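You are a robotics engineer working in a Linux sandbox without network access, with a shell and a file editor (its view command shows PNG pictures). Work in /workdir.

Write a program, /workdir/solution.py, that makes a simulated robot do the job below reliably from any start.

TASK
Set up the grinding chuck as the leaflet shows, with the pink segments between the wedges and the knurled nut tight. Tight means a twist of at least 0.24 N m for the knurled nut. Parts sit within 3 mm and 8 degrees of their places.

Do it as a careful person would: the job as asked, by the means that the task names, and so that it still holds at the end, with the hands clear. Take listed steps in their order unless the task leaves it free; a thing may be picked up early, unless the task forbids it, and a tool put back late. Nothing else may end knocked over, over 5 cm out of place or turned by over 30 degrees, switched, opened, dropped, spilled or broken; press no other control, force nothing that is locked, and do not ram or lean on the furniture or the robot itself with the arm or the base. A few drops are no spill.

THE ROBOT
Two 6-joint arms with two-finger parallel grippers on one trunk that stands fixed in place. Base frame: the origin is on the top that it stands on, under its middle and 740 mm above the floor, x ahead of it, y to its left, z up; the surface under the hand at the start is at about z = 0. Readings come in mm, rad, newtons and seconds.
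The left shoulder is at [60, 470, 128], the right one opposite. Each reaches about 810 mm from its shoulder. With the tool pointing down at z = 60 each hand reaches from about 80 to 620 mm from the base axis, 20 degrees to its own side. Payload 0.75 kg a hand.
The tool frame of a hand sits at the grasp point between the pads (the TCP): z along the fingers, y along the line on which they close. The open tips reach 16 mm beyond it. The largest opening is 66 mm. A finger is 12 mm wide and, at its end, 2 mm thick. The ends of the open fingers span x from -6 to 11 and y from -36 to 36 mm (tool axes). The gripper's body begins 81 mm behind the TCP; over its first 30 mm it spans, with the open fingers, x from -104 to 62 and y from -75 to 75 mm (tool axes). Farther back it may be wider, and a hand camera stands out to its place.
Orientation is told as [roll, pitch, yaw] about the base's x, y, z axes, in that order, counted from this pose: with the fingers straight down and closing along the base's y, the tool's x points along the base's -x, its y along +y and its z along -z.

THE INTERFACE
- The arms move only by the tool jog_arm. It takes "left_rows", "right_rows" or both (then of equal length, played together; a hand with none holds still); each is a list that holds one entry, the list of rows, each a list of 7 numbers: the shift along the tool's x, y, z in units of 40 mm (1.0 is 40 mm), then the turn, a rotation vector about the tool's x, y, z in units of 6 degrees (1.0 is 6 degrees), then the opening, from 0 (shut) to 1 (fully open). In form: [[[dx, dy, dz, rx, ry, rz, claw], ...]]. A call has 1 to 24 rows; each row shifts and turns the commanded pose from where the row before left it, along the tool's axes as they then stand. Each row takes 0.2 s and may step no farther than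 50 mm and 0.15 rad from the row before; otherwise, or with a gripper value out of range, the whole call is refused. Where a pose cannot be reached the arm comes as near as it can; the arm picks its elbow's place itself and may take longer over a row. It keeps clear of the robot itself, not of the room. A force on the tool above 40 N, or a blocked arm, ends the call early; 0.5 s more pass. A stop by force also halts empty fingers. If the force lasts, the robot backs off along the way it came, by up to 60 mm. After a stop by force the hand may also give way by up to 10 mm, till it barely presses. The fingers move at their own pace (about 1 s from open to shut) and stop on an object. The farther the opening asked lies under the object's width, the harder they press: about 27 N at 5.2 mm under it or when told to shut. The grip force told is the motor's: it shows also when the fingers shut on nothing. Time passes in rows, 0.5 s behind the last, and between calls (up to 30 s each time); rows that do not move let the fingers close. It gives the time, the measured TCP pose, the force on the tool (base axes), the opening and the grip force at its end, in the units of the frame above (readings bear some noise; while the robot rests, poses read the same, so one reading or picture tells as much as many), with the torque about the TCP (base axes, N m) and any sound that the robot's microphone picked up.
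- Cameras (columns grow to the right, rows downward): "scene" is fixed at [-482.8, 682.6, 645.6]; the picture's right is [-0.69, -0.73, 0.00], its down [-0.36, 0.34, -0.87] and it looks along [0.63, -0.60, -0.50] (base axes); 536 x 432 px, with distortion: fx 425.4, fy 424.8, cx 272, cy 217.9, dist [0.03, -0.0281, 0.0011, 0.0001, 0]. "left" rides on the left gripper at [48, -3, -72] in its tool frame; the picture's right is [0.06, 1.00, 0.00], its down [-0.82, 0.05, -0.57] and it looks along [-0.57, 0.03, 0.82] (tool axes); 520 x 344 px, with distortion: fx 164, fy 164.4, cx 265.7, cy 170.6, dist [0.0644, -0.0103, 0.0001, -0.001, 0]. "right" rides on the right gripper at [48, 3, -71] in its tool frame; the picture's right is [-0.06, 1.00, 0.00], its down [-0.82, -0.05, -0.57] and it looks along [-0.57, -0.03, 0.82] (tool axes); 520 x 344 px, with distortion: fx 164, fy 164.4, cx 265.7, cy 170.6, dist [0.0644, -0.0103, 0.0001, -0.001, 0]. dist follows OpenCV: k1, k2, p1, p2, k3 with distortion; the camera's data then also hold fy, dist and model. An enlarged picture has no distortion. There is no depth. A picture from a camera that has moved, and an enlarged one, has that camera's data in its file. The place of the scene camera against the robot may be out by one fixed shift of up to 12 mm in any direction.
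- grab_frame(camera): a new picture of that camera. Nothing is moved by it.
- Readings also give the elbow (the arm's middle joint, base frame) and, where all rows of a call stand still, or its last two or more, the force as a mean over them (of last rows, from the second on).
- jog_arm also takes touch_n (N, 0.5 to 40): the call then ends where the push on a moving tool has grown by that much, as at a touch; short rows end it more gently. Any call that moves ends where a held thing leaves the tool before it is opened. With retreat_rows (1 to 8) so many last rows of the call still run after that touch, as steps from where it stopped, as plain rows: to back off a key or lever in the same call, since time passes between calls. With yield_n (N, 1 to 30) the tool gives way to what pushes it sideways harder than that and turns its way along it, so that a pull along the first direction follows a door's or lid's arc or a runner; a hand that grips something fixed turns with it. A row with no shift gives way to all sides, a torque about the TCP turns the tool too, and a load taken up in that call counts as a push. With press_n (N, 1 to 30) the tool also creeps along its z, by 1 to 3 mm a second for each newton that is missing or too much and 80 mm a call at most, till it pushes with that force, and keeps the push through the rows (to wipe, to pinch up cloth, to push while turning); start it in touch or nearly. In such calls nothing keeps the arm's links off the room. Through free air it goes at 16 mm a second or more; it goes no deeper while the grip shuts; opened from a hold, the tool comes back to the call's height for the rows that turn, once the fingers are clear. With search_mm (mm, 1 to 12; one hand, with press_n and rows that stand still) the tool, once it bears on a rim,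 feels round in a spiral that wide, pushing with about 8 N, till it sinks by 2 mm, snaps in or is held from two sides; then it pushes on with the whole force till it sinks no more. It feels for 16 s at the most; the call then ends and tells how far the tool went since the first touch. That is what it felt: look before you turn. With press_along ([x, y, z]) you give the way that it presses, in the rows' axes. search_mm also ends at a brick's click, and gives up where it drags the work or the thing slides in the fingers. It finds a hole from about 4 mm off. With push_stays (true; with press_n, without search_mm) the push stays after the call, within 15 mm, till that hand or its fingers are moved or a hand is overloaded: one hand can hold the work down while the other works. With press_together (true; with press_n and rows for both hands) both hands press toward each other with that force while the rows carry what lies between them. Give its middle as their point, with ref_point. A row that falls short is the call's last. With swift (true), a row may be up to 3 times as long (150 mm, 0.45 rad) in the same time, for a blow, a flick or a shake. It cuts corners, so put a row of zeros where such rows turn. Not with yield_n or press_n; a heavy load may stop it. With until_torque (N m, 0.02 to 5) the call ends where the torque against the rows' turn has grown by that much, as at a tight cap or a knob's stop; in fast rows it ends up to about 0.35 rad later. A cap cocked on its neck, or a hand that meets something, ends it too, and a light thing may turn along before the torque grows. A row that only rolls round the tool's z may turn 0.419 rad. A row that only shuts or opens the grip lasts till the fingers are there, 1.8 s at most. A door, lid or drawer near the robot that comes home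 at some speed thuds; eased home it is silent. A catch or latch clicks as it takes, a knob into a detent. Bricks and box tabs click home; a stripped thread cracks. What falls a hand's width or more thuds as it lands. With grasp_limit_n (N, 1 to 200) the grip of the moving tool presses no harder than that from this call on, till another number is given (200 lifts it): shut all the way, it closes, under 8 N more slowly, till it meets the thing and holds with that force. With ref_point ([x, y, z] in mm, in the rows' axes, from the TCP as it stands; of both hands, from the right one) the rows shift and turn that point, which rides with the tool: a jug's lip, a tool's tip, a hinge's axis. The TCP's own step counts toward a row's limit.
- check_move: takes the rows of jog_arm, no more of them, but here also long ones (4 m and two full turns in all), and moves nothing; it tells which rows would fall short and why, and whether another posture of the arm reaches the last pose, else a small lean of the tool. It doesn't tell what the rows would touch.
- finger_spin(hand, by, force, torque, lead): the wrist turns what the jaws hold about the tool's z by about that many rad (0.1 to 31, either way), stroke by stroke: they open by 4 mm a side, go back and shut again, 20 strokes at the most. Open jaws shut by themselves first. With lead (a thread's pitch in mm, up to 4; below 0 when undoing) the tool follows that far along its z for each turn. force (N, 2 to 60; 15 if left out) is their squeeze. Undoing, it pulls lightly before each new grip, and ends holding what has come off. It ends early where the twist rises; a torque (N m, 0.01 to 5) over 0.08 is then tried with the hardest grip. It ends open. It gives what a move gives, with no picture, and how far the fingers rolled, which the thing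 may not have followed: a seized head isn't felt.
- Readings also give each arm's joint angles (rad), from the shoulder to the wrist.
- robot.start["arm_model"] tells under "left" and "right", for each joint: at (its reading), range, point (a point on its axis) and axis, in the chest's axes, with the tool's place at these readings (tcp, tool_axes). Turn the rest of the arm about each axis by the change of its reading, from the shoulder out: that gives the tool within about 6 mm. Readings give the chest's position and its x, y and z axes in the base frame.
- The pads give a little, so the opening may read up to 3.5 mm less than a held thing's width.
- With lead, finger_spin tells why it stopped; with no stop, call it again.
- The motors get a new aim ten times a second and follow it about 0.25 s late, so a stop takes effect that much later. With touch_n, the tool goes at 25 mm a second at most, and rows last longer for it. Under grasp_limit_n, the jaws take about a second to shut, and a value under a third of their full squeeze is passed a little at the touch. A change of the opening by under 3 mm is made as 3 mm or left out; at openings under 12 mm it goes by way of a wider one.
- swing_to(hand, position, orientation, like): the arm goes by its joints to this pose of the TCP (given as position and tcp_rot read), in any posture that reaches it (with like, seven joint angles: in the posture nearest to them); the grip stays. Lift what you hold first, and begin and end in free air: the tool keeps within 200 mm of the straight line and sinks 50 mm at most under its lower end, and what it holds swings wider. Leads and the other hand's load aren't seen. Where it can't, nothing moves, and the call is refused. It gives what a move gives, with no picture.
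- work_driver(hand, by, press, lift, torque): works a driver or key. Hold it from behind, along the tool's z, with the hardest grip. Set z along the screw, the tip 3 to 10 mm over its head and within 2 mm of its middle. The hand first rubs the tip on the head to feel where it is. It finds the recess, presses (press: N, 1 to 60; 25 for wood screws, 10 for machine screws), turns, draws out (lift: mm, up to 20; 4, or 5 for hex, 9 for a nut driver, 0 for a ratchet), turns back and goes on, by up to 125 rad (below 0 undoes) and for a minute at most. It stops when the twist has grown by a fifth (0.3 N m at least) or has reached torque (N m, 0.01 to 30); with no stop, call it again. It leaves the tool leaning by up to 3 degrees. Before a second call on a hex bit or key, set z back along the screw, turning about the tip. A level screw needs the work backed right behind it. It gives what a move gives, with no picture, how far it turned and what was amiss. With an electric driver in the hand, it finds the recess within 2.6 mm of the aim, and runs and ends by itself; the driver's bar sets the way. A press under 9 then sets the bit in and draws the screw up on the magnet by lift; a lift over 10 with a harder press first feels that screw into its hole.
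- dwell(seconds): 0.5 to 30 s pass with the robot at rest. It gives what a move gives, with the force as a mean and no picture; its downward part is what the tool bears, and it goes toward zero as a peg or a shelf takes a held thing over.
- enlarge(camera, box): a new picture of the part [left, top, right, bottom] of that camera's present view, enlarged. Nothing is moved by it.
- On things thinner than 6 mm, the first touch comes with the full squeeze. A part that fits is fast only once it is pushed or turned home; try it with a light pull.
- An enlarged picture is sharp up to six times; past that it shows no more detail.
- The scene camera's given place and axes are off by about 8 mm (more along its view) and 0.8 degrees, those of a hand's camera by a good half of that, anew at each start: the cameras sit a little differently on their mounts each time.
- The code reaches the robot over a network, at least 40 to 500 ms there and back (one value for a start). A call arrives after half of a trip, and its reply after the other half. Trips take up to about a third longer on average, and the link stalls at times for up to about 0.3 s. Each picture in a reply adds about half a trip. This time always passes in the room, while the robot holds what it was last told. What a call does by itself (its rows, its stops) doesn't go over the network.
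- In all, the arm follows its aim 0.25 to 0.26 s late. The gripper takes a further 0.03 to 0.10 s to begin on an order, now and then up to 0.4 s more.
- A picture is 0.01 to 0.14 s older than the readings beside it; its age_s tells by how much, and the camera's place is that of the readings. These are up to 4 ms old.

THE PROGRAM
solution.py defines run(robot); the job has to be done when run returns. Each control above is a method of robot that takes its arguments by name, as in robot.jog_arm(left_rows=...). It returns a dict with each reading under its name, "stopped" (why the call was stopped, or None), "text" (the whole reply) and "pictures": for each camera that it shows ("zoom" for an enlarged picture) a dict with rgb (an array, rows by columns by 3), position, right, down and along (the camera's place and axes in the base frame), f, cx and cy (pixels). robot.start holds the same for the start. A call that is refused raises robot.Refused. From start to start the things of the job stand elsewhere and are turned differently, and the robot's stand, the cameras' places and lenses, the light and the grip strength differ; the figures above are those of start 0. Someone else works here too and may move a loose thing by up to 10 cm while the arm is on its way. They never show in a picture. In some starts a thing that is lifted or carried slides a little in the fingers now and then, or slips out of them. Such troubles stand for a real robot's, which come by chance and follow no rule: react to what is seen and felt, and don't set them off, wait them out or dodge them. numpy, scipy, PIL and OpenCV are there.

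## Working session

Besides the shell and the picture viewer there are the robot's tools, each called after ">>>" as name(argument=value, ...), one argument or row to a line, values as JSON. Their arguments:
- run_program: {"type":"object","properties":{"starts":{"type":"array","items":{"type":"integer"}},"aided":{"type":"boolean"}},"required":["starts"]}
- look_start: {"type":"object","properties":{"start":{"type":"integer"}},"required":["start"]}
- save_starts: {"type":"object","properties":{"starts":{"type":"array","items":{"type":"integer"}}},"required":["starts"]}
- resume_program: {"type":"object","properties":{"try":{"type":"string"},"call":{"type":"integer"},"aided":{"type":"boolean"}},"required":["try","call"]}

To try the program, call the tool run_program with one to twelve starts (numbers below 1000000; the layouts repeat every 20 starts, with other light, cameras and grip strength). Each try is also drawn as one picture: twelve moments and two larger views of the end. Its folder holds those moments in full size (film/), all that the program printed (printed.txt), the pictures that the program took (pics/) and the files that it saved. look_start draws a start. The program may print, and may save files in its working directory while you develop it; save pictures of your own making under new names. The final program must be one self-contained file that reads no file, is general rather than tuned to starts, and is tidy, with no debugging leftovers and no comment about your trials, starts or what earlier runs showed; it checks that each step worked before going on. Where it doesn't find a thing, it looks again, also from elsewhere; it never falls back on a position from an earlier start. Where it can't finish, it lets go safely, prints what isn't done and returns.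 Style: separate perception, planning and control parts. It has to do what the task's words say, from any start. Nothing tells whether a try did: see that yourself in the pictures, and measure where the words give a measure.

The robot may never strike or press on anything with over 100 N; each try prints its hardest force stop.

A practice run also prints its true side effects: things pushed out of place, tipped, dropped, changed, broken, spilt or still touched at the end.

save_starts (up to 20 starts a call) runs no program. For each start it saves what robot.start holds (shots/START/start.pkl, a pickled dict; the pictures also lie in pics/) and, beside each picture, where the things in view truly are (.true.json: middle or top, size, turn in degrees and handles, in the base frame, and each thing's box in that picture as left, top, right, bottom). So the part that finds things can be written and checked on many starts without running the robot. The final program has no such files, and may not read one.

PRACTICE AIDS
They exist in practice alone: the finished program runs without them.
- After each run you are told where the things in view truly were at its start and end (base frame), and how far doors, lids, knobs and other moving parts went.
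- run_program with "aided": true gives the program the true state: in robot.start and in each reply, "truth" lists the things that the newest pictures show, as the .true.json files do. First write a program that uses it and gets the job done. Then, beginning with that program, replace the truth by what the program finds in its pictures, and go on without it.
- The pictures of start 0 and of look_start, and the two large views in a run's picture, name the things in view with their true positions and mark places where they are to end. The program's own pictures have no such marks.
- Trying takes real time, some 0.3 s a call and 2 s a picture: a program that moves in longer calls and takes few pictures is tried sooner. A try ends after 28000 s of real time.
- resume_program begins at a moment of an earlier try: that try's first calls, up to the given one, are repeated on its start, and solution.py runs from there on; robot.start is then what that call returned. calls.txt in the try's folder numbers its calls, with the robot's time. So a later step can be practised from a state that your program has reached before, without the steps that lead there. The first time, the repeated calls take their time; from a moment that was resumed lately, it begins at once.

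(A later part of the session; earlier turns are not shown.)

```bash
cd /workdir; cat dev/pics.py; cat dev/tr.py; cat src/g_arm.py
```

```text
import cv2,numpy as np,pickle,sys
d,a,b=sys.argv[1],int(sys.argv[2]),int(sys.argv[3]); w=int(sys.argv[4]) if len(sys.argv)>4 else 420
log,_=pickle.load(open(f'/workdir/runs/{d}/log.pkl','rb')); ims=[]
for i in range(a,min(b+1,len(log))):
    n,k,r=log[i]
    if n=='enlarge':
        im=cv2.resize(cv2.imdecode(r['pictures']['zoom']['rgb'],1)[...,::-1],(w,w*2//3),interpolation=cv2.INTER_AREA); cv2.putText(im,str(i),(5,20),0,.7,(0,0,255),2); ims.append(im)
c=max(1,1700//w); ims=ims[:c*3]; ims+=[ims[0]*0]*(-len(ims)%c)
cv2.imwrite('/workdir/v/a.png',np.vstack([np.hstack(ims[i:i+c]) for i in range(0,len(ims),c)]))
"""Trace harness: runs sol.run with its methods wrapped."""
import sol, rec, time, traceback, os, shutil
from sol import *
np.set_printoptions(precision=1,suppress=True,linewidth=220)
D=lambda T:untwist(T)*[1,1,1,57.3,57.3,57.3]
def instrument(r,path='trace.txt',dump=True):
    log=open(path,'w'); last={}
    num=lambda:(len(r.log)-1 if isinstance(r,rec.Recorder) else r.i)+getattr(r,'__dict__').get('offset',0)
    P=lambda *a:print(num(),*a,file=log,flush=True)
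    def wrap(cls,name,after=None,before=None):
        old=getattr(cls,name)
        def f(self,*a,**k):
            if before: before(self,*a)
            try: out=old(self,*a,**k)
            except Trouble as e:
                if not getattr(e,'told',0): e.told=1; P('TROUBLE in',name,':',e,'score',round(last['f'].score,2) if 'f' in last else '')
                raise
            if after: after(self,out,*a)
            return out
        setattr(cls,name,f)
    oldfit=sol.fit
    def fit(*a,**k): last['f']=oldfit(*a,**k); return last['f']
    sol.fit=fit
    for n in('best_fit','fit_loose_part','refit'):
        def mk(old):
            def g(*a,**k): last['f']=old(*a,**k); return last['f']
            return g
        setattr(sol,n,mk(getattr(sol,n)))
    S=lambda:round(last['f'].score,2)
    inv_=lambda w:' '.join(f'{p.kind.name.split()[1][:3]}({p.middle[0]:.0f},{p.middle[1]:.0f})' for p in w.loose())
    def begin(h):
        P('==',h.kind.name,h.arm.side,'seat',h.seat,'tilt',round(lean_of(h.start@h.grasp.hand)),round(lean_of(h.goal@h.grasp.hand)),'width',h.grasp.width,'from',h.part.middle,'up',round(h.start[2,2],2),'t',round(r.now))
        if dump: rec.dump(h,f'state_{num()}.pkl')
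    wrap(Handler,'carry_out',before=begin)
    wrap(Shover,'carry_out',before=lambda h:P('== SHOVE',h.shove.part.kind.name,h.arm.side,h.shove.part.middle,apply(h.shove.start,UP*TIP),apply(h.shove.end,UP*TIP),round(lean_of(h.shove.start)),round(h.shove.cost)))
    wrap(Handler,'see_part',lambda h,o,s,T:P(' part',S(),D(inv(T)@o)))
    wrap(Handler,'see_held',lambda h,o,s:P(' held',S(),D(h.grasp.hand@h.held),h.arm.gap))
    wrap(Lookout,'see_chuck',lambda l,o,s,T:last.update(c=(S(),D(inv(l.world.chuck)@o))))
    wrap(Handler,'aim',lambda h,o:P(' aim',D(inv(o@h.held)@h.arm.hand@h.held),'chuck',*last.get('c',())))
    wrap(Handler,'lower',lambda h,o,T,x:P(' lower',round(h.arm.miss(T,h.held[:3,3])[1],1),r.reply[h.arm.side+'_contact_force']))
    def seat_before(l,shot,chuck,kind,seat): last.pop('f',None)
    wrap(Lookout,'check_seat',lambda l,o,shot,chuck,kind,seat:P(' seat',kind.name.split()[1],seat,o,*((S(),round(last['f'].support),D(inv(chuck@kind.seats[seat])@last['f'].pose)) if 'f' in last else ('hidden',))),seat_before)
    wrap(Lookout,'follow_chuck',lambda l,o,f:last.pop('insp',0) and P(' inspect',round(f.score,2),D(o)))
    wrap(Lookout,'inspect',before=lambda l,*a:last.update(insp=1))
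    wrap(Tightener,'regrip',lambda h,o:P(' regrip',S(),round(h.nut[2,3]-NUT.seats[0][2,3],2),'hand z',round(h.arm.hand[2,3]-h.nut[2,3]-h.GRASP.hand[2,3],1)))
    wrap(Tightener,'strain',lambda h,o:P(' tighten',round(o,3),round(h.arm.wrist,2),round(apart(h.arm.hand,h.nut),1),r.reply[h.arm.side+'_grasp_force']))
    wrap(Tightener,'tighten')
    wrap(Tightener,'run_down',before=lambda h:(P('== run_down t',round(r.now)),dump and rec.dump(h,f'state_{num()}.pkl')))
    wrap(Handler,'recover',before=lambda h:P(' recover',h.arm.gap,h.held is not None))
    for n in('pick','insert','check_seat','stand_on_table','let_go','carry'): wrap(Handler,n)
    wrap(Arm,'settle',lambda a,o,T,*x:o or P(' unsettled',np.array(a.miss(T))))
    wrap(Arm,'jog',lambda a,o,rows:o and P(' STOP',o[:75],r.reply[a.side+'_contact_force'],a.hand[:3,3]))
    wrap(Lookout,'prepare',lambda l,o:P('chuck',D(l.world.chuck),'leaflet',D(l.world.leaflet),len(l.world.parts),inv_(l.world)))
    first=[]
    def bef(l,s,*x):
        last['inv']=inv_(l.world); last['L']=l; first.append(s)
        if len(first)==8 and dump:
            parts=l.world.parts; l.world.parts=[]; rec.dump((l,first),'survey.pkl'); l.world.parts=parts
        del first[9:]
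    def aft(l,o,s,*x):
        a,b=set(last['inv'].split()),set(inv_(l.world).split())
        if a!=b: P(' take_in','-',*(a-b),'+',*(b-a))
    wrap(Lookout,'take_in',aft,bef)
    wrap(Lookout,'search',before=lambda l,n:l.world.missing() and P(' search',[k.name for k in l.world.missing()]))
    wrap(Lookout,'travel')
    pp=lambda p:f'{p.kind.name.split()[1]} {p.middle} lean {180-lean_of(p.pose):.0f} low {apply(p.pose,p.kind.solid.corners)[:,2].min():.1f} flat {p.kind.lies_flat(p.pose)}'
    def ex_b(l,arm,part):
        P(' examine',pp(part)); last['old']=list(l.world.parts)
        if dump: rec.dump((l,arm,part),f'exam_{num()}.pkl')
    def ex_a(l,o,arm,part):
        new=[p for p in l.world.parts if p not in last['old']]
        T=min([t for t in r.truth or [] if t['name'].split()[-1]==part.kind.name.split()[-1]],key=lambda t:np.linalg.norm(t['centre']-part.middle),default={})
        P('  ->',*map(pp,new),S(),'TRUTH',T.get('centre'),T.get('tilt'))
    wrap(Lookout,'examine',ex_a,ex_b)
    return P,last
class Enough(BaseException): pass
def run(robot,job=None,extra=None,limit=1500):
    r=rec.Recorder(robot); P,last=instrument(r); extra and extra(r,P); shutil.copy(sol.__file__,'sol_used.txt'); t=time.process_time()
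    shoot=Arm.shoot
    def limited(a,*b):
        if len(r.log)>limit: raise Enough()
        return shoot(a,*b)
    Arm.shoot=limited
    try: (job or sol.run)(r)
    except Enough: print('cut off by harness')
    except Exception: print(traceback.format_exc()[-1500:]); P(traceback.format_exc())
    finally: P('end t',round(r.now),'cpu',round(time.process_time()-t)); r.save(); 'L' in last and rec.dump(last['L'],'state_end.pkl')

def drops(share=0.3,most=5,kinds=None,span=(65,135)):
    """Practice only: lets go of a carried part at some place on its way."""
    def extra(r,P):
        rng=np.random.default_rng(int(r.start['pictures']['left']['rgb'].sum())); old=Handler.carry; n=[0]
        def carry(h,height):
            if h.seat is not None and n[0]<most and rng.random()<share and (kinds is None or h.kind in kinds):
                n[0]+=1; arm=h.arm; here=arm.hand@h.held; c=h.world.chuck[:2,3]
                d=here[:2,3]-c; L=np.linalg.norm(d); at=c+d/L*min(L,rng.uniform(*span))
                if rng.random()<0.3 and h.world.loose(): o=min(h.world.loose(),key=lambda p:apart(p.pose,here)); at=o.middle[:2]+rng.uniform(-25,25,2)
                low=apply(here,h.kind.solid.corners)[:,2].min(); z=rng.uniform(15,35)+(78 if h.world.seated(SEGMENT) or np.linalg.norm(at-c)<45+h.kind.radius/2 else 36)
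                goal=pose([*(at-here[:2,3]),z-low])@arm.hand
                try: h.lookout.travel(arm,goal,apply(h.held,h.kind.solid.points[::4]))
                except Blocked: return old(h,height)
                P('DROP',h.kind.name,at-c,round(z)); arm.grip(arm.gap+8); arm.grip(0)
                raise Trouble('dropped on purpose')
            return old(h,height)
        Handler.carry=carry
    return extra


# ------------------------------------------------------------------------------------- control

FULL_GAP = 65.9


class Friction:
    """How far each joint's command must lead the joint for it to move: sag and friction, estimated as it goes."""

    SCATTER = np.array([1.5, 3, 4, 2.2, 3.5, 3]) / 1000

    def __init__(self):
        self.state = np.zeros((6, 2))
        self.covariance = np.tile(np.diag([0.002, 0.0012]) ** 2, (6, 1, 1))

    def lead(self, chain, joints, way):
        pivots = chain.links(joints)[1]
        reach = np.linalg.norm(pivots[4, :2] - pivots[0, :2])
        sag = np.array([0, 4.3 - 0.06 * reach, -6, 0, -0.5, 0]) / 1000
        band = np.array([2.2, 5.5 + 0.0276 * reach, 7, 1.4, 3, 3.2]) / 1000
        return sag + self.state[:, 0] + way * np.maximum(band + self.state[:, 1], 0.3 * band)

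    def learn(self, way, shortfall, travel):
        self.covariance += np.diag([0.0005, 0.0003]) ** 2 + min(1, travel) * np.diag([0.002, 0.0007]) ** 2
        for j in np.flatnonzero(way):
            h = np.array([1, way[j]])
            gain = self.covariance[j] @ h / (h @ self.covariance[j] @ h + self.SCATTER[j] ** 2)
            self.state[j] += gain * shortfall[j]
            self.covariance[j] -= np.outer(gain, h @ self.covariance[j])


class Arm:
    """One arm with its gripper and camera, steered in joint space round the friction of its joints."""

    STILL = np.array([0.4, 0.8, 0.5, 1.0, 1.0, 2.0]) / 1000

    def __init__(self, robot, side):
        self.robot, self.side, self.sign = robot, side, 1 if side == "left" else -1
        self.chain, self.friction = Chain(robot.start, side), Friction()
        self.lens = robot.start["pictures"][side]
        self.read(robot.start)
        self.calibration = Calibration(self.chain, inv(self.chain.forward(self.joints)) @ self.camera_pose(self.lens))
        self.command, self.claw = self.joints.copy(), min(1.0, self.gap / FULL_GAP)

    @staticmethod
    def camera_pose(data):
        return pose(data["position"], squared(np.array([data["right"], data["down"], data["along"]]).T))

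    @property
    def hand(self):
        return self.calibration.hand(self.joints)

    def read(self, reply):
        rotation = Rotation.from_euler("xyz", reply[self.side + "_tcp_rot"]).as_matrix() @ FINGERS_DOWN
        rough = np.array(reply[self.side + "_joint angles"])[JOINTS]
        joints = self.chain.inverse(pose(reply[self.side + "_position"], rotation), rough)
        self.joints = rough if joints is None else joints
        self.gap, self.twist = reply[self.side + "_finger_gap"], reply[self.side + "_moment"][2]
        return reply

    def resync(self):
        """Put the robot's hidden commanded pose where this program believes it to be. Only in free air."""
        joints, T = self.joints, self.chain.forward(self.joints)
        with contextlib.suppress(self.robot.Refused):
            self.read(self.robot.swing_to(
                hand=self.side, position=T[:3, 3].tolist(), like=np.insert(joints, 2, 0).tolist(),
                orientation=Rotation.from_matrix(T[:3, :3] @ FINGERS_DOWN).as_euler("xyz").tolist()))
            self.command, self.friction = joints, Friction()

    def rows(self, commands):
        """The rows that lead from each of these joint commands to the next."""
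        poses = [self.chain.forward(joints) for joints in commands]
        steps = [untwist(inv(a) @ b) for a, b in zip(poses, poses[1:])]
        return [np.r_[step[:3] / 40, np.degrees(step[3:]) / 6, self.claw].tolist() for step in steps]

    def play(self, commands, pace, rest=0):
        """Send joint commands as rows of at most pace mm, then rest rows that stand still."""
        path = [self.command]
        for command in commands:
            quarters = np.array(self.rows(np.linspace(path[-1], command, 5)))[:, :6].reshape(4, 2, 3)
            count = max(4 * (np.linalg.norm(quarters, axis=2) * [40 / pace, 0.8]).max(), np.abs(command - path[-1]).max() / 0.13)
            path += list(np.linspace(path[-1], command, int(count) + 2)[1:])
        path += path[-1:] * rest
        for first in range(0, len(path) - 1, 24):
            stopped = self.jog(path[first + 1:first + 25])
            if stopped:
                raise Trouble(f"the {self.side} arm {stopped.split(';')[0]}")

    def jog(self, commands, **options):
        """Gives why the move was stopped, or None. After a stop the robot's command is its measured pose."""
        path = [self.command, *commands]
        try:
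            reply = self.read(self.robot.jog_arm(**{self.side + "_rows": [self.rows(path)]}, **options))
        except self.robot.Refused as refusal:
            raise Trouble(f"the {self.side} arm refused a move: {refusal}") from refusal
        self.command = self.joints if reply["stopped"] else commands[-1]
        shortfall = re.search(r"out of reach\D*(\d+)(?:.*?short by ([\d.]+))?", reply["text"])
        if shortfall:
            row = min(int(shortfall[1]), len(commands))
            before, after = path[row - 1:row + 1]
            length = np.linalg.norm((self.chain.forward(after) - self.chain.forward(before))[:3, 3])
            self.command = after + (before - after) * min(1, float(shortfall[2] or 0) / max(length, 0.1))
            raise Blocked(f"the {self.side} arm fell short of its target")
        return reply["stopped"]

    def reaches(self, target):
        return bool(self.chain.allows(self.calibration.joints(target), 0.15))

    def may_go(self, target):
        """Ask the robot whether it would let the hand go straight to a pose."""
        try:
            commands, _, _ = self.led(self.straight(target))
        except Blocked:
            return False
        return "fall short" not in self.robot.check_move(**{self.side + "_rows": [self.rows([self.command, *commands])]})["text"]

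    @property
    def wrist(self):
        """The wrist's roll, clockwise as seen from above."""
        return self.joints[5] * self.chain.mirror

    def roll(self, angle, **options):
        """Turn the wrist alone, clockwise; tells whether it was stopped."""
        steps = np.linspace(0, angle * self.chain.mirror, int(abs(angle) / 0.33) + 2)[1:]
        return bool(self.jog([self.command + np.eye(6)[5] * step for step in steps], **options))

    def led(self, waypoints):
        """Commands that lead each joint through waypoints by its friction; also the joints' last way and their goal."""
        commands, here, way = [], self.joints, None
        for goal in waypoints:
            before, way = way, np.sign(goal - here) * (np.abs(goal - here) > self.STILL)
            if before is None or (way != before).any():
                commands.append(here + self.friction.lead(self.chain, here, way))
            here = np.where(way, goal, here)
            commands.append(here + self.friction.lead(self.chain, here, way))
        return commands, way, here

    def follow(self, waypoints, pace=30, learn=True):
        commands, way, goal = self.led(waypoints)
        travel = np.linalg.norm((goal - self.joints)[:5])
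        self.play(commands, pace, rest=1)
        if learn:
            self.friction.learn(way, goal - self.joints, travel)

    def go(self, target):
        """Move the hand by the shortest way of the joints. Only high above the table."""
        joints = self.calibration.joints(target)
        if not self.chain.allows(joints):
            raise Blocked(f"the {self.side} arm cannot reach its target")
        self.follow([joints])

    def relax(self):
        """Take the push out of the joints."""
        with contextlib.suppress(Blocked):
            self.play([self.joints + self.friction.lead(self.chain, self.joints, 0)], 30, 1)

    def straight(self, target):
        """Joint waypoints on the straight line to a hand pose."""
        start, joints, waypoints = self.hand, self.joints, []
        step = untwist(inv(start) @ target)
        for share in np.linspace(0, 1, int(np.linalg.norm(step[:3]) / 25) + 2)[1:]:
            joints = self.calibration.joints(start @ twist(share * step), joints)
            if joints is None:
                raise Blocked(f"the {self.side} arm cannot reach its target")
            waypoints.append(joints)
        return waypoints

    def line(self, target, pace=15, learn=True):
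        self.follow(self.straight(target), pace, learn)

    def lift(self, height, pace=12):
        """Raise the hand; slantwise away from the robot's post where the robot allows no other way."""
        top = raised(self.hand, height)
        x, y = unit(top[:2, 3])
        targets = [pose([out * x - round_ * y, out * y + round_ * x, 0]) @ top
                   for out, round_ in ((0, 0), (4, 0), (8, 5), (8, -5), (20, 0))]
        self.line(top if apart(top, pose()) > 130 else next(filter(self.may_go, targets), targets[-1]), pace)

    def withdraw(self, gap):
        """Open to at least this gap and get into free air, whatever stops the hand on its way."""
        for _ in range(4):
            with contextlib.suppress(Trouble):
                self.grip(max(gap, self.gap))
                self.lift(np.clip(120 - self.hand[2, 3], 15, 70))
                break
        self.resync()

    def miss(self, target, point=UP * TIP):
        """How far a point of the hand (its frame) is from its target: sideways, upward, and in degrees."""
        shift = apply(self.hand, point) - apply(target, point)
        return np.linalg.norm(shift[:2]), shift[2], angle_between(target, self.hand)

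    def settle(self, target, sideways=0.6, upward=1.0, point=UP * TIP):
        """Correct the hand's pose till it is within these bounds; tells whether it came within twice of them."""
        for _ in range(8):
            aside, above, turned = self.miss(target, point)
            if aside < sideways and abs(above) < upward and turned < 0.8:
                return True
            with contextlib.suppress(Blocked):
                self.line(target)
        aside, above, _ = self.miss(target, point)
        return aside < 2 * sideways and abs(above) < 2 * upward

    def grip(self, gap):
        """Open or shut the fingers while the joints stay where they are."""
        self.claw = float(np.clip(gap / FULL_GAP, 0, 1))
        self.play([], 30, 2)

    def box_round(self, points, border):
        """The 3:2 box of the camera's view that shows these points of the room, border rad wider."""
        local = apply(inv(self.hand @ self.calibration.mount), points)
        ray = local[:, :2] / np.maximum(local[:, 2:], 10)
        r2 = np.minimum((ray * ray).sum(1, keepdims=True), 3)
        pixels = self.lens["f"] * ray * (1 + self.lens["dist"][0] * r2 + self.lens["dist"][1] * r2 * r2)
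        pixels += [self.lens["cx"], self.lens["cy"]]
        full = np.array(self.lens["rgb"].shape[1::-1])
        low, high = (np.clip(p, 0, full) for p in (pixels.min(0) - border * self.lens["f"], pixels.max(0) + border * self.lens["f"]))
        size = np.minimum(np.array([1.5, 1]) * max(58, *((high - low) / [1.5, 1])), full)
        corner = np.clip((low + high - size) / 2, 0, full - size)
        return np.r_[corner, corner + size]

    def shoot(self, *boxes):
        pictures = [self.robot.enlarge(camera=self.side, box=[int(v) for v in box])["pictures"]["zoom"] for box in boxes]
        return Shot([Picture(p) for p in pictures], self.joints, self.gap, self.calibration)
```

```bash
cd /workdir; grep -n "==\|chuck \[" runs/039_start231/trace.txt | cut -c1-200; python3 - <<'E'
import pickle,numpy as np
log,_=pickle.load(open('/workdir/runs/039_start231/log.pkl','rb'))
for i in list(range(443,461))+list(range(492,502)):
    n,k,r=log[i]
    if n!='enlarge': print(i,n,len(k.get('left_rows',[[]])[0]),r['left_position'],r['left_contact_force'],r['left_moment'],r['left_joint angles'],r['stopped'])
print(log[458][2]['text'])
E
cat runs/039_start231/printed.txt | tail -30 | cut -c1-300
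```

```text
7:80 chuck [158.4   1.3   0.    0.    0.    0.6] leaflet [292.6   2.    0.1   0.   -0.    0.6] 15 wed(4,-246) wed(257,-233) nut(203,-199) wed(-15,-161) wed(96,-237) wed(73,-153) wed(23,-133) seg(35,34
8:80 == steel wedge right seat 2 tilt 0 0 width 20.5 from [   4.3 -245.8   11.1] up 1.0 t 113
18:111 == steel wedge right seat 3 tilt 0 0 width 20.5 from [  95.8 -237.3   11.1] up 1.0 t 164
30:145 == steel wedge right seat 1 tilt 0 0 width 20.5 from [  73.3 -152.7   11.1] up 1.0 t 203
42:179 == steel wedge right seat 4 tilt 12 12 width 20.5 from [ 256.7 -233.2   11.1] up 1.0 t 245
54:217 == steel wedge right seat 0 tilt 0 0 width 20.5 from [ -15.3 -161.    11. ] up 1.0 t 289
66:257 == steel wedge right seat 5 tilt 12 12 width 20.5 from [  23.1 -132.7   11. ] up 1.0 t 338
78:288 == pink segment left seat 3 tilt 0 0 width 20.5 from [168.5 186.7  32. ] up 1.0 t 373
88:322 == pink segment left seat 2 tilt 0 0 width 20.5 from [ 29.1 173.8  32.1] up 1.0 t 419
100:357 == pink segment left seat 1 tilt 0 0 width 20.5 from [ 89.6 173.9  32. ] up 1.0 t 459
112:390 == pink segment left seat 4 tilt 0 0 width 20.5 from [  8.9 260.   32.1] up 1.0 t 498
124:431 == pink segment left seat 5 tilt 24 24 width 20.5 from [ 34.7 341.3  32.1] up 1.0 t 554
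146:476 == pink segment left seat 5 tilt 0 0 width 20.5 from [100. 240.  32.] up 1.0 t 623
158:508 == pink segment left seat 0 tilt 24 24 width 20.5 from [17.2 86.5 32.1] up 1.0 t 659
177:545 == star clamp left seat 0 tilt 0 0 width 30 from [250.  307.8   8.3] up 1.0 t 701
188:571 == star clamp left seat 0 tilt 0 0 width 30 from [219.8 165.6   8.2] up 1.0 t 748
200:610 == thick washer left seat 0 tilt 0 0 width 24 from [148.2 136.1   4. ] up 1.0 t 796
210:640 == knurled nut right seat 0 tilt 0 0 width 32 from [ 203.3 -198.5    7.6] up 1.0 t 830
224:682 == run_down t 892
247:    lookout.inspect(arm, [(NUT, 0)] * (tightener.twist == 0))
443 jog_arm 5 [34.6, 329.1, 70.4] [0.2, -0.2, -11.6] [-0.36, 0.18, -0.01] [1.861, -0.265, 0.0, 2.477, -0.082, 1.33, -0.169] None
445 jog_arm 24 [173.9, 185.0, 172.4] [-4.8, 7.8, -5.3] [0.32, 0.04, 0.0] [1.208, -0.161, 0.0, 1.939, -0.028, 1.351, -0.801] None
446 jog_arm 21 [184.4, -60.9, 94.1] [4.0, -38.4, 2.1] [0.34, -0.09, 0.08] [1.485, 0.901, 0.0, 0.648, -0.414, 1.754, -1.237] None
449 jog_arm 4 [184.6, -61.3, 78.1] [-4.2, 35.7, -4.2] [-0.37, -0.13, -0.17] [1.484, 0.942, 0.0, 0.623, -0.41, 1.765, -1.246] None
450 jog_arm 4 [185.9, -62.2, 85.6] [-1.5, 11.5, -9.2] [-0.38, 0.1, -0.16] [1.482, 0.944, 0.0, 0.592, -0.41, 1.785, -1.253] None
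451 jog_arm 3 [185.9, -62.3, 84.7] [0.3, -6.4, -5.1] [-0.36, 0.14, -0.19] [1.482, 0.944, 0.0, 0.595, -0.41, 1.782, -1.251] None
452 jog_arm 3 [185.9, -62.3, 84.3] [2.4, -27.7, -2.5] [0.02, 0.08, -0.01] [1.482, 0.937, 0.0, 0.609, -0.41, 1.772, -1.25] None
453 jog_arm 3 [185.9, -61.6, 84.1] [0.0, -11.3, -6.1] [-0.35, 0.03, -0.11] [1.482, 0.932, 0.0, 0.62, -0.41, 1.768, -1.25] None
454 jog_arm 3 [185.7, -63.3, 92.7] [-1.3, 7.1, -9.5] [-0.35, 0.0, -0.18] [1.482, 0.932, 0.0, 0.59, -0.41, 1.785, -1.25] None
457 jog_arm 3 [186.3, -63.8, 87.1] [2.8, -38.3, 1.6] [0.36, -0.07, 0.12] [1.48, 0.929, 0.0, 0.614, -0.407, 1.761, -1.246] None
458 jog_arm 3 [186.0, -63.2, 79.9] [1.9, -21.2, 3.0] [0.33, 0.03, 0.1] [1.48, 0.923, 0.0, 0.651, -0.403, 1.733, -1.234] stopped in row 3 (left hand): the force on the tool passed its limit at 40 N (the readings are from after the stop); the commanded pose is now the measured one
459 jog_arm 6 [186.6, -63.3, 108.7] [-0.8, 13.7, -9.3] [-0.31, 0.09, -0.09] [1.478, 0.923, 0.0, 0.55, -0.408, 1.817, -1.267] None
460 jog_arm 23 [105.2, 224.0, 72.4] [0.6, -3.0, 5.9] [0.34, 0.04, 0.0] [1.45, 0.03, 0.0, 2.129, -0.079, 1.335, -0.161] None
493 jog_arm 3 [189.4, -59.7, 92.4] [-7.3, 29.7, -6.1] [-0.35, -0.19, 0.05] [1.339, 0.735, 0.0, 0.897, -0.023, 1.508, -1.34] None
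496 jog_arm 3 [189.8, -59.4, 86.5] [1.9, -7.3, 6.2] [0.39, -0.02, 0.01] [1.339, 0.737, 0.0, 0.915, -0.023, 1.489, -1.335] None
497 jog_arm 3 [189.8, -59.6, 82.1] [2.0, -7.0, 6.7] [0.4, -0.03, -0.01] [1.339, 0.738, 0.0, 0.925, -0.023, 1.475, -1.335] None
498 jog_arm 3 [189.5, -59.4, 76.4] [1.9, -6.3, 5.8] [0.34, -0.02, -0.04] [1.339, 0.742, 0.0, 0.941, -0.023, 1.459, -1.335] None
499 jog_arm 3 [189.6, -59.6, 71.6] [1.9, -6.1, 5.2] [0.39, 0.01, -0.01] [1.339, 0.744, 0.0, 0.953, -0.023, 1.443, -1.333] None
500 jog_arm 3 [189.3, -59.3, 65.9] [1.4, -5.4, 5.1] [0.38, 0.0, -0.01] [1.339, 0.745, 0.0, 0.965, -0.023, 1.428, -1.333] None
501 jog_arm 3 [189.5, -59.7, 63.7] [2.4, -12.0, 12.4] [0.55, -0.05, 0.0] [1.339, 0.747, 0.0, 0.97, -0.021, 1.421, -1.333] None
time_s: 595.1
left_position: [186.0, -63.2, 79.9]
left_tcp_rot: [-0.014, 0.433, -2.684]
left_contact_force: [1.9, -21.2, 3.0]
left_moment: [0.33, 0.03, 0.1]
left_finger_gap: 19.8
left_grasp_force: 20.9
left_joint angles: [1.48, 0.923, 0.0, 0.651, -0.403, 1.733, -1.234]
left_elbow: [85.1, 196.2, 262.1]
right_position: [208.1, -375.6, 249.2]
right_tcp_rot: [-0.035, 0.051, 1.581]
right_contact_force: [1.2, -0.4, -0.3]
right_moment: [-0.01, 0.02, -0.02]
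right_finger_gap: 30.1
right_grasp_force: 0.0
right_joint angles: [0.637, -0.606, 0.0, 2.042, -0.063, 1.707, -0.955]
right_elbow: [-38.0, -541.9, 408.9]
left joints allow a turn about the tool's z of: [1.745, -4.189]
chest position: [-0.0, 0.3, 128.0]
chest axes: [[1.0, 0.0, 0.0], [0.0, 1.0, 0.0], [0.0, 0.0, 1.0]]
stops so far: 1, the hardest at 40 N
stopped in row 3 (left hand): the force on the tool passed its limit at 40 N (the readings are from after the stop); the commanded pose is now the measured one
Trying again: the left arm stopped in row 3 (left hand): the force on the tool passed its limit at 40 N (the readings are from after the stop).
Trying again: the left arm stopped in row 16 (left hand): the held thing left the tool.
Traceback (most recent call last):
  File "/workdir/dev/tr.py", line 84, in run
    try: (job or sol.run)(r)
         ~~~~~~~~~~~~~~~~^^^
  File "/workdir/dev/sol.py", line 2086, in run
    twist_taken = set_up_chuck(lookout)
  File "/workdir/dev/sol.py", line 2071, in set_up_chuck
    return screw_down(lookout, assemble(lookout))
  File "/workdir/dev/sol.py", line 2059, in screw_down
    lookout.inspect(arm, [(NUT, 0)] * (tightener.twist == 0))
                         ~~~~~~~~~~~^~~~~~~~~~~~~~~~~~~~~~~~
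TypeError: can't multiply sequence by non-int of type 'numpy.bool'
```

```bash
cd /workdir; python3 dev/pics.py 039_start231 446 477 420
```

```text
(no output)
```

View /workdir/v/a.png

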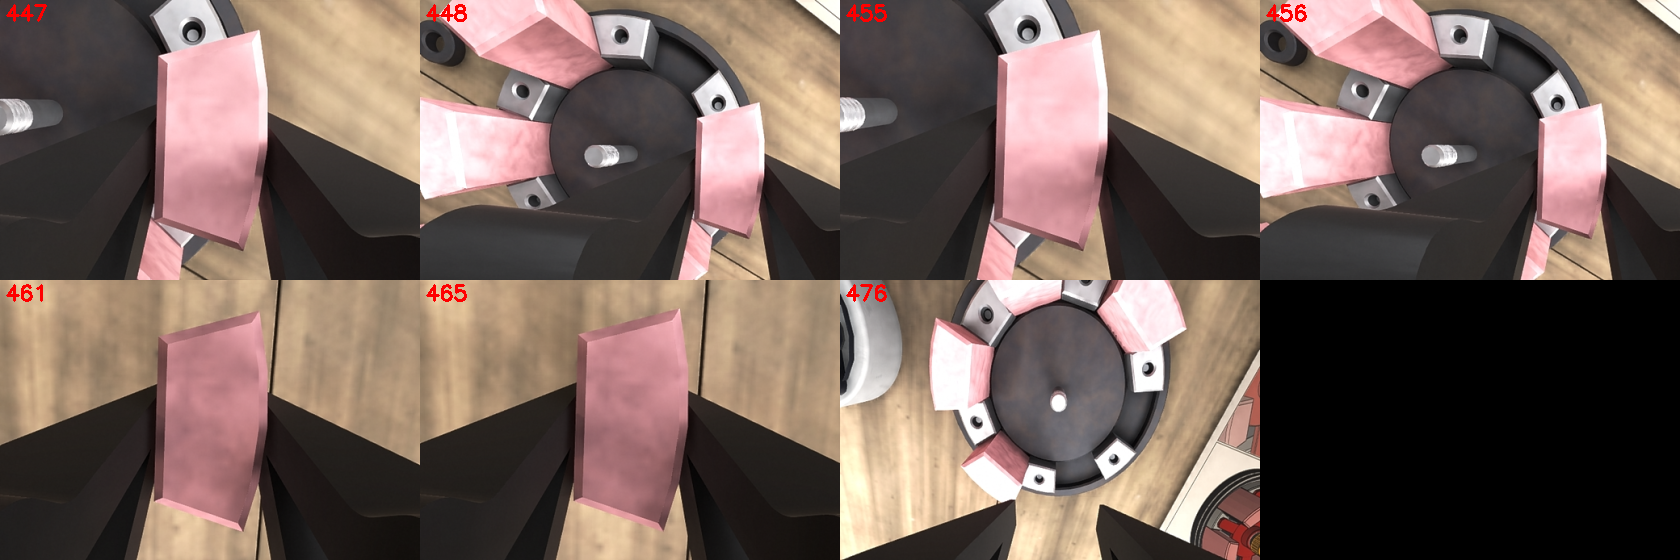

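```bash
cd /workdir; cat src/f_plan.py
```

```text
# ------------------------------------------------------------------------------------ planning

ROOMY = 10.0


class Obstacle:
    """The convex hull of some points, grown by a margin."""

    def __init__(self, corners, margin=0.0):
        corners = corners.reshape(-1, 3)
        planes = np.unique(ConvexHull(corners).equations.round(3), axis=0)
        self.normals, self.offsets = planes[:, :3].T, planes[:, 3] - margin
        self.low, self.high = corners.min(0) - margin - 2 * ROOMY, corners.max(0) + margin + 2 * ROOMY


def room(obstacles, balls):
    """The least distance from obstacles to balls (x, y, z, radius), up to ROOMY."""
    least, low, high = ROOMY, balls[:, :3].min(0), balls[:, :3].max(0)
    for o in obstacles:
        if (low < o.high).all() and (high > o.low).all():
            near = balls[((balls[:, :3] > o.low) & (balls[:, :3] < o.high)).all(1)]
            least = ((near[:, :3] @ o.normals + o.offsets).max(1) - near[:, 3]).min(initial=least)
    return least


def box_balls(box, step, radius):
    sides = [np.linspace(a, b, int((b - a) / step) + 2) for a, b in zip(box[::2], box[1::2])]
    points = np.stack(np.meshgrid(*sides), -1).reshape(-1, 3)
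    points = points[((points == box[::2]) | (points == box[1::2])).any(1)]
    return np.c_[points, np.full(len(points), radius)]


def finger_balls():
    rings = [(-1.65 - 0.354 * h, 8.45 + 0.196 * h, 0, 1.6 + 0.46 * h, TIP - h, 0.1 * h) for h in range(0, 60, 4)]
    rings += [(-22, 28, 0, 32, z, 5) for z in range(-45, -85, -8)]
    return np.vstack([box_balls(np.array([*ring[:5], ring[4]]), 8, ring[5]) for ring in rings])


FINGER = np.unique(finger_balls(), axis=0)
PALM = np.vstack([box_balls(np.array(box), 12, 5) for box in (
    (-28, 28, -75, 75, -102, -80), (-104, -28, -25, 25, -142, -100), (28, 62, -10, 12, -90, -66), (-30, 30, -30, 30, -230, -100))])
ROBOT = [Obstacle(loft, 4) for loft in ROBOT_LOFTS]


def hand_balls(gap):
    finger = FINGER + [0, gap / 2, 0, 0]
    return np.vstack([PALM, finger, finger * [1, -1, 1, 1]])


def moved(T, balls):
    return np.c_[apply(T, balls[:, :3]), balls[:, 3]]


class Part:
    """A part that lies somewhere; seat is the number of its place on the chuck once it is there."""

    def __init__(self, kind, T, seat=None):
        lowest = apply(T, kind.solid.corners)[:, 2].min()
        T = raised(T, -lowest) if lowest < 7 else T
        self.kind, self.pose, self.seat = kind, T, seat
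        self.triangles, self.middle = apply(T, kind.solid.triangles), apply(T, kind.middle)
        self.obstacle = Obstacle(apply(T, kind.solid.corners))

    def matches(self, T):
        """Whether the part at another pose would take nearly the same room."""
        corners = apply(T, self.kind.solid.corners)
        return (corners @ self.obstacle.normals + self.obstacle.offsets).max() < 4

    def views(self):
        """Its pose, and that of the same part upside down if it is alike at both ends."""
        return [self.pose] + [self.pose @ self.kind.flip] * (self.kind is not STAR)


class World:
    """What is known to be on the table.

    setbacks are the (arm, hand pose, weight) of moves that failed; slack is how far the fingers may be planned to brush things.
    """

    def __init__(self):
        self.chuck, self.leaflet, self.slack = None, None, 0
        self.parts, self.furniture, self.chuck_body, self.setbacks = [], [], [], []

    def furnish(self, chuck, leaflet):
        """Put chuck and leaflet in their places; what is on the chuck goes along."""
        self.parts = self.loose() + [Part(p.kind, chuck @ p.kind.seats[p.seat], p.seat) for p in self.seated()]
        self.chuck, self.leaflet = chuck, leaflet
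        self.chuck_body = [Obstacle(apply(chuck, column(78, 23)))]
        self.furniture = [Obstacle(apply(chuck, column(5, 68))), Obstacle(apply(leaflet, LEAFLET.corners), 8)]

    def loose(self, kind=None):
        return [p for p in self.parts if p.seat is None and kind in (None, p.kind)]

    def seated(self, kind=None):
        return [p for p in self.parts if p.seat is not None and kind in (None, p.kind)]

    def forget(self, part):
        self.parts = [p for p in self.parts if p is not part]

    def free_seats(self, kind):
        return sorted(set(range(len(kind.seats))) - {p.seat for p in self.seated(kind)})

    def next_kind(self):
        """The first kind of which a part is still to be put in; with the star on, those under it are out of reach."""
        return next((kind for kind in KINDS[2 * bool(self.seated(STAR)):] if self.free_seats(kind)), None)

    def missing(self):
        return [kind for kind in KINDS if len(self.loose(kind)) < len(self.free_seats(kind))]

    def in_chuck(self, points):
        """Whether any of these points lies well inside the chuck's steel."""
        x, y, z = apply(inv(self.chuck), points).T
        return ((np.hypot(x, y) < 72) & (z < 8)).any()

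    def faces_near(self, T, skip=None):
        """The triangles of the parts that may hide what is at a pose."""
        return np.vstack([NO_TRIANGLES] + [p.triangles for p in self.parts if p is not skip and apart(p.pose, T) < 110])

    def known_faces(self):
        return np.vstack([ROBOT_FACES, apply(self.leaflet, LEAFLET.triangles), *(p.triangles for p in self.parts)])

    def assembly(self, skip=None):
        """The chuck with what is on it, in its own frame."""
        return Group([(CHUCK, pose())] + [(p.kind.solid, inv(self.chuck) @ p.pose) for p in self.seated() if p is not skip])

    def room(self, arm, joints, balls, skip=None, firmness=1):
        """The room round a hand; that to the table and the chuck, whose places are sure, counts firmness times."""
        true, read = moved(arm.calibration.hand(joints), balls), moved(arm.chain.forward(joints), balls)
        firm = min((true[:, 2] - true[:, 3]).min(), room(self.chuck_body + [p.obstacle for p in self.seated() if p is not skip], true))
        return min(firmness * (firm + self.slack), room(ROBOT, read) + 4,
                   room(ROBOT + self.furniture + [p.obstacle for p in self.loose() if p is not skip], true) + self.slack)

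    def setback(self, arm, hand):
        """The extra cost of a hand pose at which the arm has failed; it grows fast with the number of failures."""
        return 2 * sum(weight for other, T, weight in self.setbacks
                       if other is arm and np.linalg.norm((T - hand)[:3, 3]) < 4 and angle_between(T, hand) < 5) ** 2


class Grasp:
    """A hand pose in a part's frame: the pads touch at contact and close along the y axis of frame, tilted about it.

    The fingertips reach beyond contact by depth.
    """

    def __init__(self, contact, frame, tilt, width, cost=0.0, pad=3.4, depth=5):
        self.contact, self.width, self.cost = np.array(contact), width, cost
        self.hand = pose(contact) @ frame @ pitched(tilt) @ pose([-pad, 0, depth - TIP])


TILTS = (0, *(sign * tilt for tilt in (12, 24, 35, 45, 55, 67, 78, 90, 102, 114) for sign in (1, -1)))


def block_grasps(height, aside, edge, width):
    """By the inner and outer face, in their middle or aside; else by the two outer edges; else by the tapered sides."""
    ways = ((-0.25, 0, 90, 20.5, 0), (-0.3, aside, 90, 20.3, 10), (-0.3, -aside, 90, 20.3, 10),
            (edge, 0, 0, width, 14), (-3, 0, 0, width - 3, 25))
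    return [Grasp([x, y, height], hand_down([0, 0, 0], yaw + flip), tilt, across, cost)
            for x, y, yaw, across, cost in ways for flip in (0, 180) for tilt in TILTS]


def stray_wedge_grasps():
    """For a wedge that lies: by top and bottom; and, where it lies deep, with the very fingertips."""
    ends, faces = [pitched(90) @ yawed(yaw) for yaw in (90, -90)], [hand_down([0, 0, 0], yaw) for yaw in (90, -90)]
    ways = ((ends, 22, 15, 5), (ends, 22, 35, -1), (faces, 20.5, 35, -1), (ends, 22, 55, -6), (faces, 20.5, 55, -6))
    return [Grasp(WEDGE.middle, frame, tilt, width, cost, depth=depth)
            for frames, width, cost, depth in ways for frame in frames for tilt in range(0, 360, 15)]


def ring_grasps(height, width, tilts, pad=3.4):
    return [Grasp(UP * height, hand_down([0, 0, 0], yaw), tilt, width, pad=pad) for yaw in range(0, 360, 30) for tilt in tilts]


GRASPS = {WEDGE: block_grasps(17, 6, 8.4, 30) + stray_wedge_grasps(), SEGMENT: block_grasps(44, 9, 7, 41),
          STAR: ring_grasps(11.5, 30, TILTS[:5]), WASHER: ring_grasps(7.2, 24, TILTS[:11]), NUT: ring_grasps(8.5, 32, TILTS[:11], pad=0)}
PICK_PLAY, RELEASE_PLAY = 14, 10


def straight_up(arm, joints, height):
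    """Joint waypoints from a posture towards that with the hand this much higher, as far as the arm can go."""
    hand, path = arm.calibration.hand(joints), [joints]
    for rise in np.linspace(0, height, int(abs(height) / 25) + 2)[1:]:
        joints = arm.calibration.joints(raised(hand, rise), joints)
        if not arm.chain.allows(joints):
            break
        path.append(joints)
    return path


def lean_cost(hand):
    return 0.075 * lean_of(hand) + 0.002 * lean_of(hand) ** 2


def awkwardness(world, arm, T, grasp, play, skip):
    """The cost of coming straight down to hold a part at T, the fingers wider by play; infinite where there is no room."""
    hand = T @ grasp.hand
    joints = arm.calibration.joints(hand) if lean_of(hand) < 68 and arm.sign * hand[1, 3] > -140 else None
    if not arm.chain.allows(joints, 0.2):
        return np.inf
    balls = hand_balls(grasp.width + play)
    least = world.room(arm, joints, np.vstack([balls, hand_balls(grasp.width)[len(PALM):]]), skip, 10)
    path = straight_up(arm, joints, 70) if least > 0 else []
    if len(path) < 4:
        return np.inf
    least = min(least, *(world.room(arm, q, balls, skip, 10) for q in path[1:]))
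    strain = lean_cost(hand) + 0.5 * joints[5] ** 2 + 0.2 * max(0, -arm.sign * hand[1, 3] - 60)
    return np.inf if least < 0 else 0.3 * (9 - min(9, least)) ** 2 + strain + world.setback(arm, hand)


class Transfer:
    """One arm's job of taking a part, seen as lying at start, to a goal pose; seat is None for a goal on the table."""

    def __init__(self, cost, arm, part, start, grasp, seat, goal):
        self.cost, self.arm, self.part, self.start = cost, arm, part, start
        self.grasp, self.seat, self.goal = grasp, seat, goal


def cheapest_transfer(world, arms, parts, goals, most_lean=68):
    """The best way to take any of the parts, all of one kind, to any of the (cost, seat, pose) goals; None if there is none.

    The goals differ only in place and yaw.
    """
    best, some_goal = Transfer(np.inf, *[None] * 6), goals[0][2]
    grasps = [(g.cost + lean_cost(some_goal @ g.hand), g) for g in GRASPS[parts[0].kind] if lean_of(some_goal @ g.hand) < most_lean]
    for (bound, grasp), arm in itertools.product(sorted(grasps, key=lambda entry: entry[0]), arms):
        options = [(awkwardness(world, arm, T, grasp, PICK_PLAY, p) + (arm.sign * T[1, 3] < 0) * 20, p, T)
                   for p in parts for T in p.views() if bound + lean_cost(T @ grasp.hand) < best.cost]
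        cost, part, start = min(options, key=lambda option: option[0], default=(np.inf, None, None))
        for total, seat, goal in goals:
            if total + cost + bound < best.cost:
                total += cost + grasp.cost + awkwardness(world, arm, goal, grasp, RELEASE_PLAY, part)
                if total < best.cost:
                    best = Transfer(total, arm, part, start, grasp, seat, goal)
    return best if best.arm else None


def seat_goals(world, kind):
    """The free seats; the cramped ones beside the robot's post are to be filled first, while there is a choice of parts."""
    turns = range(0, 360, {0: 90, 60: 60, 360: 360}[kind.repeat])
    seats = [(seat, world.chuck @ kind.seats[seat]) for seat in world.free_seats(kind)]
    seats.sort(key=lambda entry: apart(entry[1], pose()))
    return [(2 * rank, seat, T @ yawed(a)) for rank, (seat, T) in enumerate(seats) for a in turns]


def openness(world, T, skip):
    """How far a place is from the chuck, the robot's post and the loose parts."""
    others = [(p.pose, p.kind.radius) for p in world.loose() if p is not skip] + [(world.chuck, 78), (pose(), 50)]
    return min(110, *(apart(T, other) - radius for other, radius in others))


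def free_spot(world, side, near, skip):
    """The roomiest place on the table to the left (side 1) or right (-1) of the chuck, preferably near a pose."""
    spots = [pose([x, side * y, 0]) for x in range(100, 221, 20) for y in range(120, 301, 20)]
    return max(spots, key=lambda T: openness(world, T, skip) - 0.02 * apart(T, near))


def to_seat(world, arms, parts, most_lean):
    return cheapest_transfer(world, arms, parts, seat_goals(world, parts[0].kind), 1 if parts[0].kind is NUT else most_lean)


def to_table(world, arms, part, rest, sequel):
    """The best way to put a part at a free spot, resting like rest, counting the transfer that sequel plans from there."""
    spot = free_spot(world, 1 if part.middle[1] > world.chuck[1, 3] else -1, part.pose, part)
    there = [Part(part.kind, spot @ yawed(yaw) @ rest) for yaw in range(0, 360 if part.kind.repeat == 360 else 1, 45)]
    goals = [(onward.cost, None, onward.part.pose) for onward in map(sequel, there) if onward]
    return cheapest_transfer(world, arms, [part], goals) if goals else None


def stand_up(world, arms, part):
    return to_table(world, arms, part, pose(), lambda there: to_seat(world, arms, [there], 15))


def lay_out(world, arms, part):
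    """Move a part that cannot be stood up from where it lies to where it can."""
    rests = sorted(part.kind.lying, key=lambda rest: -max(rest[2, :3] @ T[2, :3] for T in part.views()))
    return next(filter(None, (to_table(world, arms, part, rest, lambda there: stand_up(world, arms, there)) for rest in rests)), None)


def set_down_pose(world, arm, kind, grasp, near):
    """A pose on the table, upright if possible, in which a part that is held with this grasp can be left."""
    spot = free_spot(world, arm.sign, near, None)
    rests = [pose()] + [rest @ flip for rest in kind.lying for flip in (pose(), kind.flip)]
    return min((spot @ yawed(yaw) @ rest for rest in rests for yaw in range(0, 360, 45)),
               key=lambda T: awkwardness(world, arm, T, grasp, RELEASE_PLAY, None) - 30 * T[2, 2])


class Shove:
    """One arm's job of pushing a part over the table with its fingertips, from one hand pose to another."""

    HANDS = [Grasp([0, 0, 0], yawed(side) @ pitched(lean) @ hand_down([0, 0, 0], yaw - side), 0, 12, depth=0)
             for lean, side in [(0, 0), *itertools.product((15, 30), range(0, 360, 90))] for yaw in (0, 180)]

    def __init__(self, cost, arm, part, grasp, path):
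        self.cost, self.arm, self.part, self.gap = cost, arm, part, grasp.width
        self.start, self.end = path[0] @ grasp.hand, path[-1] @ grasp.hand


def free_run(world, part, way):
    """How far, up to 70 mm, a part can slide this way and end clear of everything."""
    obstacles = ROBOT + world.chuck_body + world.furniture + [p.obstacle for p in world.parts if p is not part]
    points, rooms, run = apply(part.pose, part.kind.solid.points[::3]), [], 0
    for length in range(0, 71, 10):
        rooms.append(room(obstacles, np.c_[points + way * length, np.zeros(len(points))]))
        if rooms[-1] > 5 and min(rooms) > min(rooms[0], 0) - 2 and 60 < (part.middle + way * length)[0] < 290:
            run = length
    return run


def shoves(world, arms, part):
    """The ways to push a part that lies on the table."""
    corners = apply(part.pose, part.kind.solid.corners)
    for heading in range(0, 360 if corners[:, 2].min() < 3 else 0, 15):
        way = yawed(heading)[:3, 0]
        run, rear = free_run(world, part, way), ((corners - part.middle) @ way).min()
        gain = openness(world, pose(part.middle + way * run), part)
        for arm, grasp, run_up in itertools.product(arms, Shove.HANDS, (9, 18) if run >= 30 else ()):
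            behind = np.r_[(part.middle + way * (rear - run_up))[:2], np.clip(part.middle[2] - 2, 4, 9)]
            path, cost = [yawed(heading, behind + way * length) for length in np.linspace(0, run + run_up - 8, 4)], 0
            for T in path:
                cost += awkwardness(world, arm, T, grasp, 0, None if T is path[0] else part) if cost < np.inf else 0
            if cost < np.inf:
                yield Shove(cost - gain, arm, part, grasp, path)


def choose_transfer(world, arms, kind):
    """Take a part straight to a seat if that can be done well; else first into the open; else clear a neighbour away.

    A part that no grasp fits is pushed into the open.
    """
    parts = [p for p in world.loose(kind) if apart(pose(p.middle), world.chuck) < 85] or world.loose(kind)
    direct = to_seat(world, arms, parts, 40)
    if direct and direct.cost < 30:
        return direct
    staged = next(filter(None, (stand_up(world, arms, part) for part in parts)), None)
    if direct or staged:
        return direct if direct and (not staged or direct.cost < staged.cost + 5) else staged
    gaps = {p: min(apart(pose(p.middle), pose(q.middle)) for q in parts) - p.kind.radius for p in world.loose() if p not in parts}
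    neighbours = sorted((p for p in gaps if gaps[p] < 75), key=gaps.get)
    for part in parts + neighbours:
        transfer = part in neighbours and stand_up(world, arms, part) or lay_out(world, arms, part)
        if transfer:
            return transfer
    return min((shove for part in parts for shove in shoves(world, arms, part)), key=lambda shove: shove.cost, default=None)


def plan_transfer(world, arms, kind):
    for world.slack in (0, 1.5, 3):
        transfer = choose_transfer(world, arms, kind)
        if transfer:
            return transfer
    raise Trouble(f"there is no room to grasp the {kind.name}")


def plan_route(world, arm, goal, load=None):
    """Joint waypoints to a hand pose: straight up, across and straight down, no higher than needed."""
    end = arm.calibration.joints(goal)
    if not arm.chain.allows(end):
        raise Blocked(f"the {arm.side} arm cannot reach its target")
    bare = hand_balls(arm.gap)
    balls = bare if load is None else np.vstack([bare, np.c_[load, np.full(len(load), 2)]])

    def least_room(path):
        return min(world.room(arm, q, balls) for a, b in zip(path, path[1:])
                   for q in np.linspace(a, b, int(np.abs((b - a) * [500, 500, 400, 250, 250, 110]).sum() / 20) + 2))

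    best, at_ends = (-np.inf, None), min(world.room(arm, q, bare) for q in (arm.joints, end))
    for rise, by_hub in itertools.product((0, 20, 45, 75, 120, -50, -100), (False, True)):
        height = max(max(arm.hand[2, 3], goal[2, 3]) + rise, min(arm.hand[2, 3], goal[2, 3]))
        up, down = (straight_up(arm, q, max(0, height - T[2, 3])) for q, T in ((arm.joints, arm.hand), (end, goal)))
        hub = arm.calibration.joints(hand_down([170, arm.sign * 190, min(height, 260)], 0))
        via = [np.r_[hub[:5], leg[-1][5]] for leg in (up, down)] * by_hub
        legs = [world.room(arm, q, bare) + 5 for q in up[1:] + down[1:]]
        least = min([least_room([up[-1], *via, down[-1]]), *legs])
        if least > best[0] + 1:
            best = (least, up[1:] + via + down[::-1])
        if best[0] > 8:
            break
    if best[0] < min(0, at_ends) - 3:
        raise Blocked(f"there is no free way for the {arm.side} arm")
    return best[1]
```

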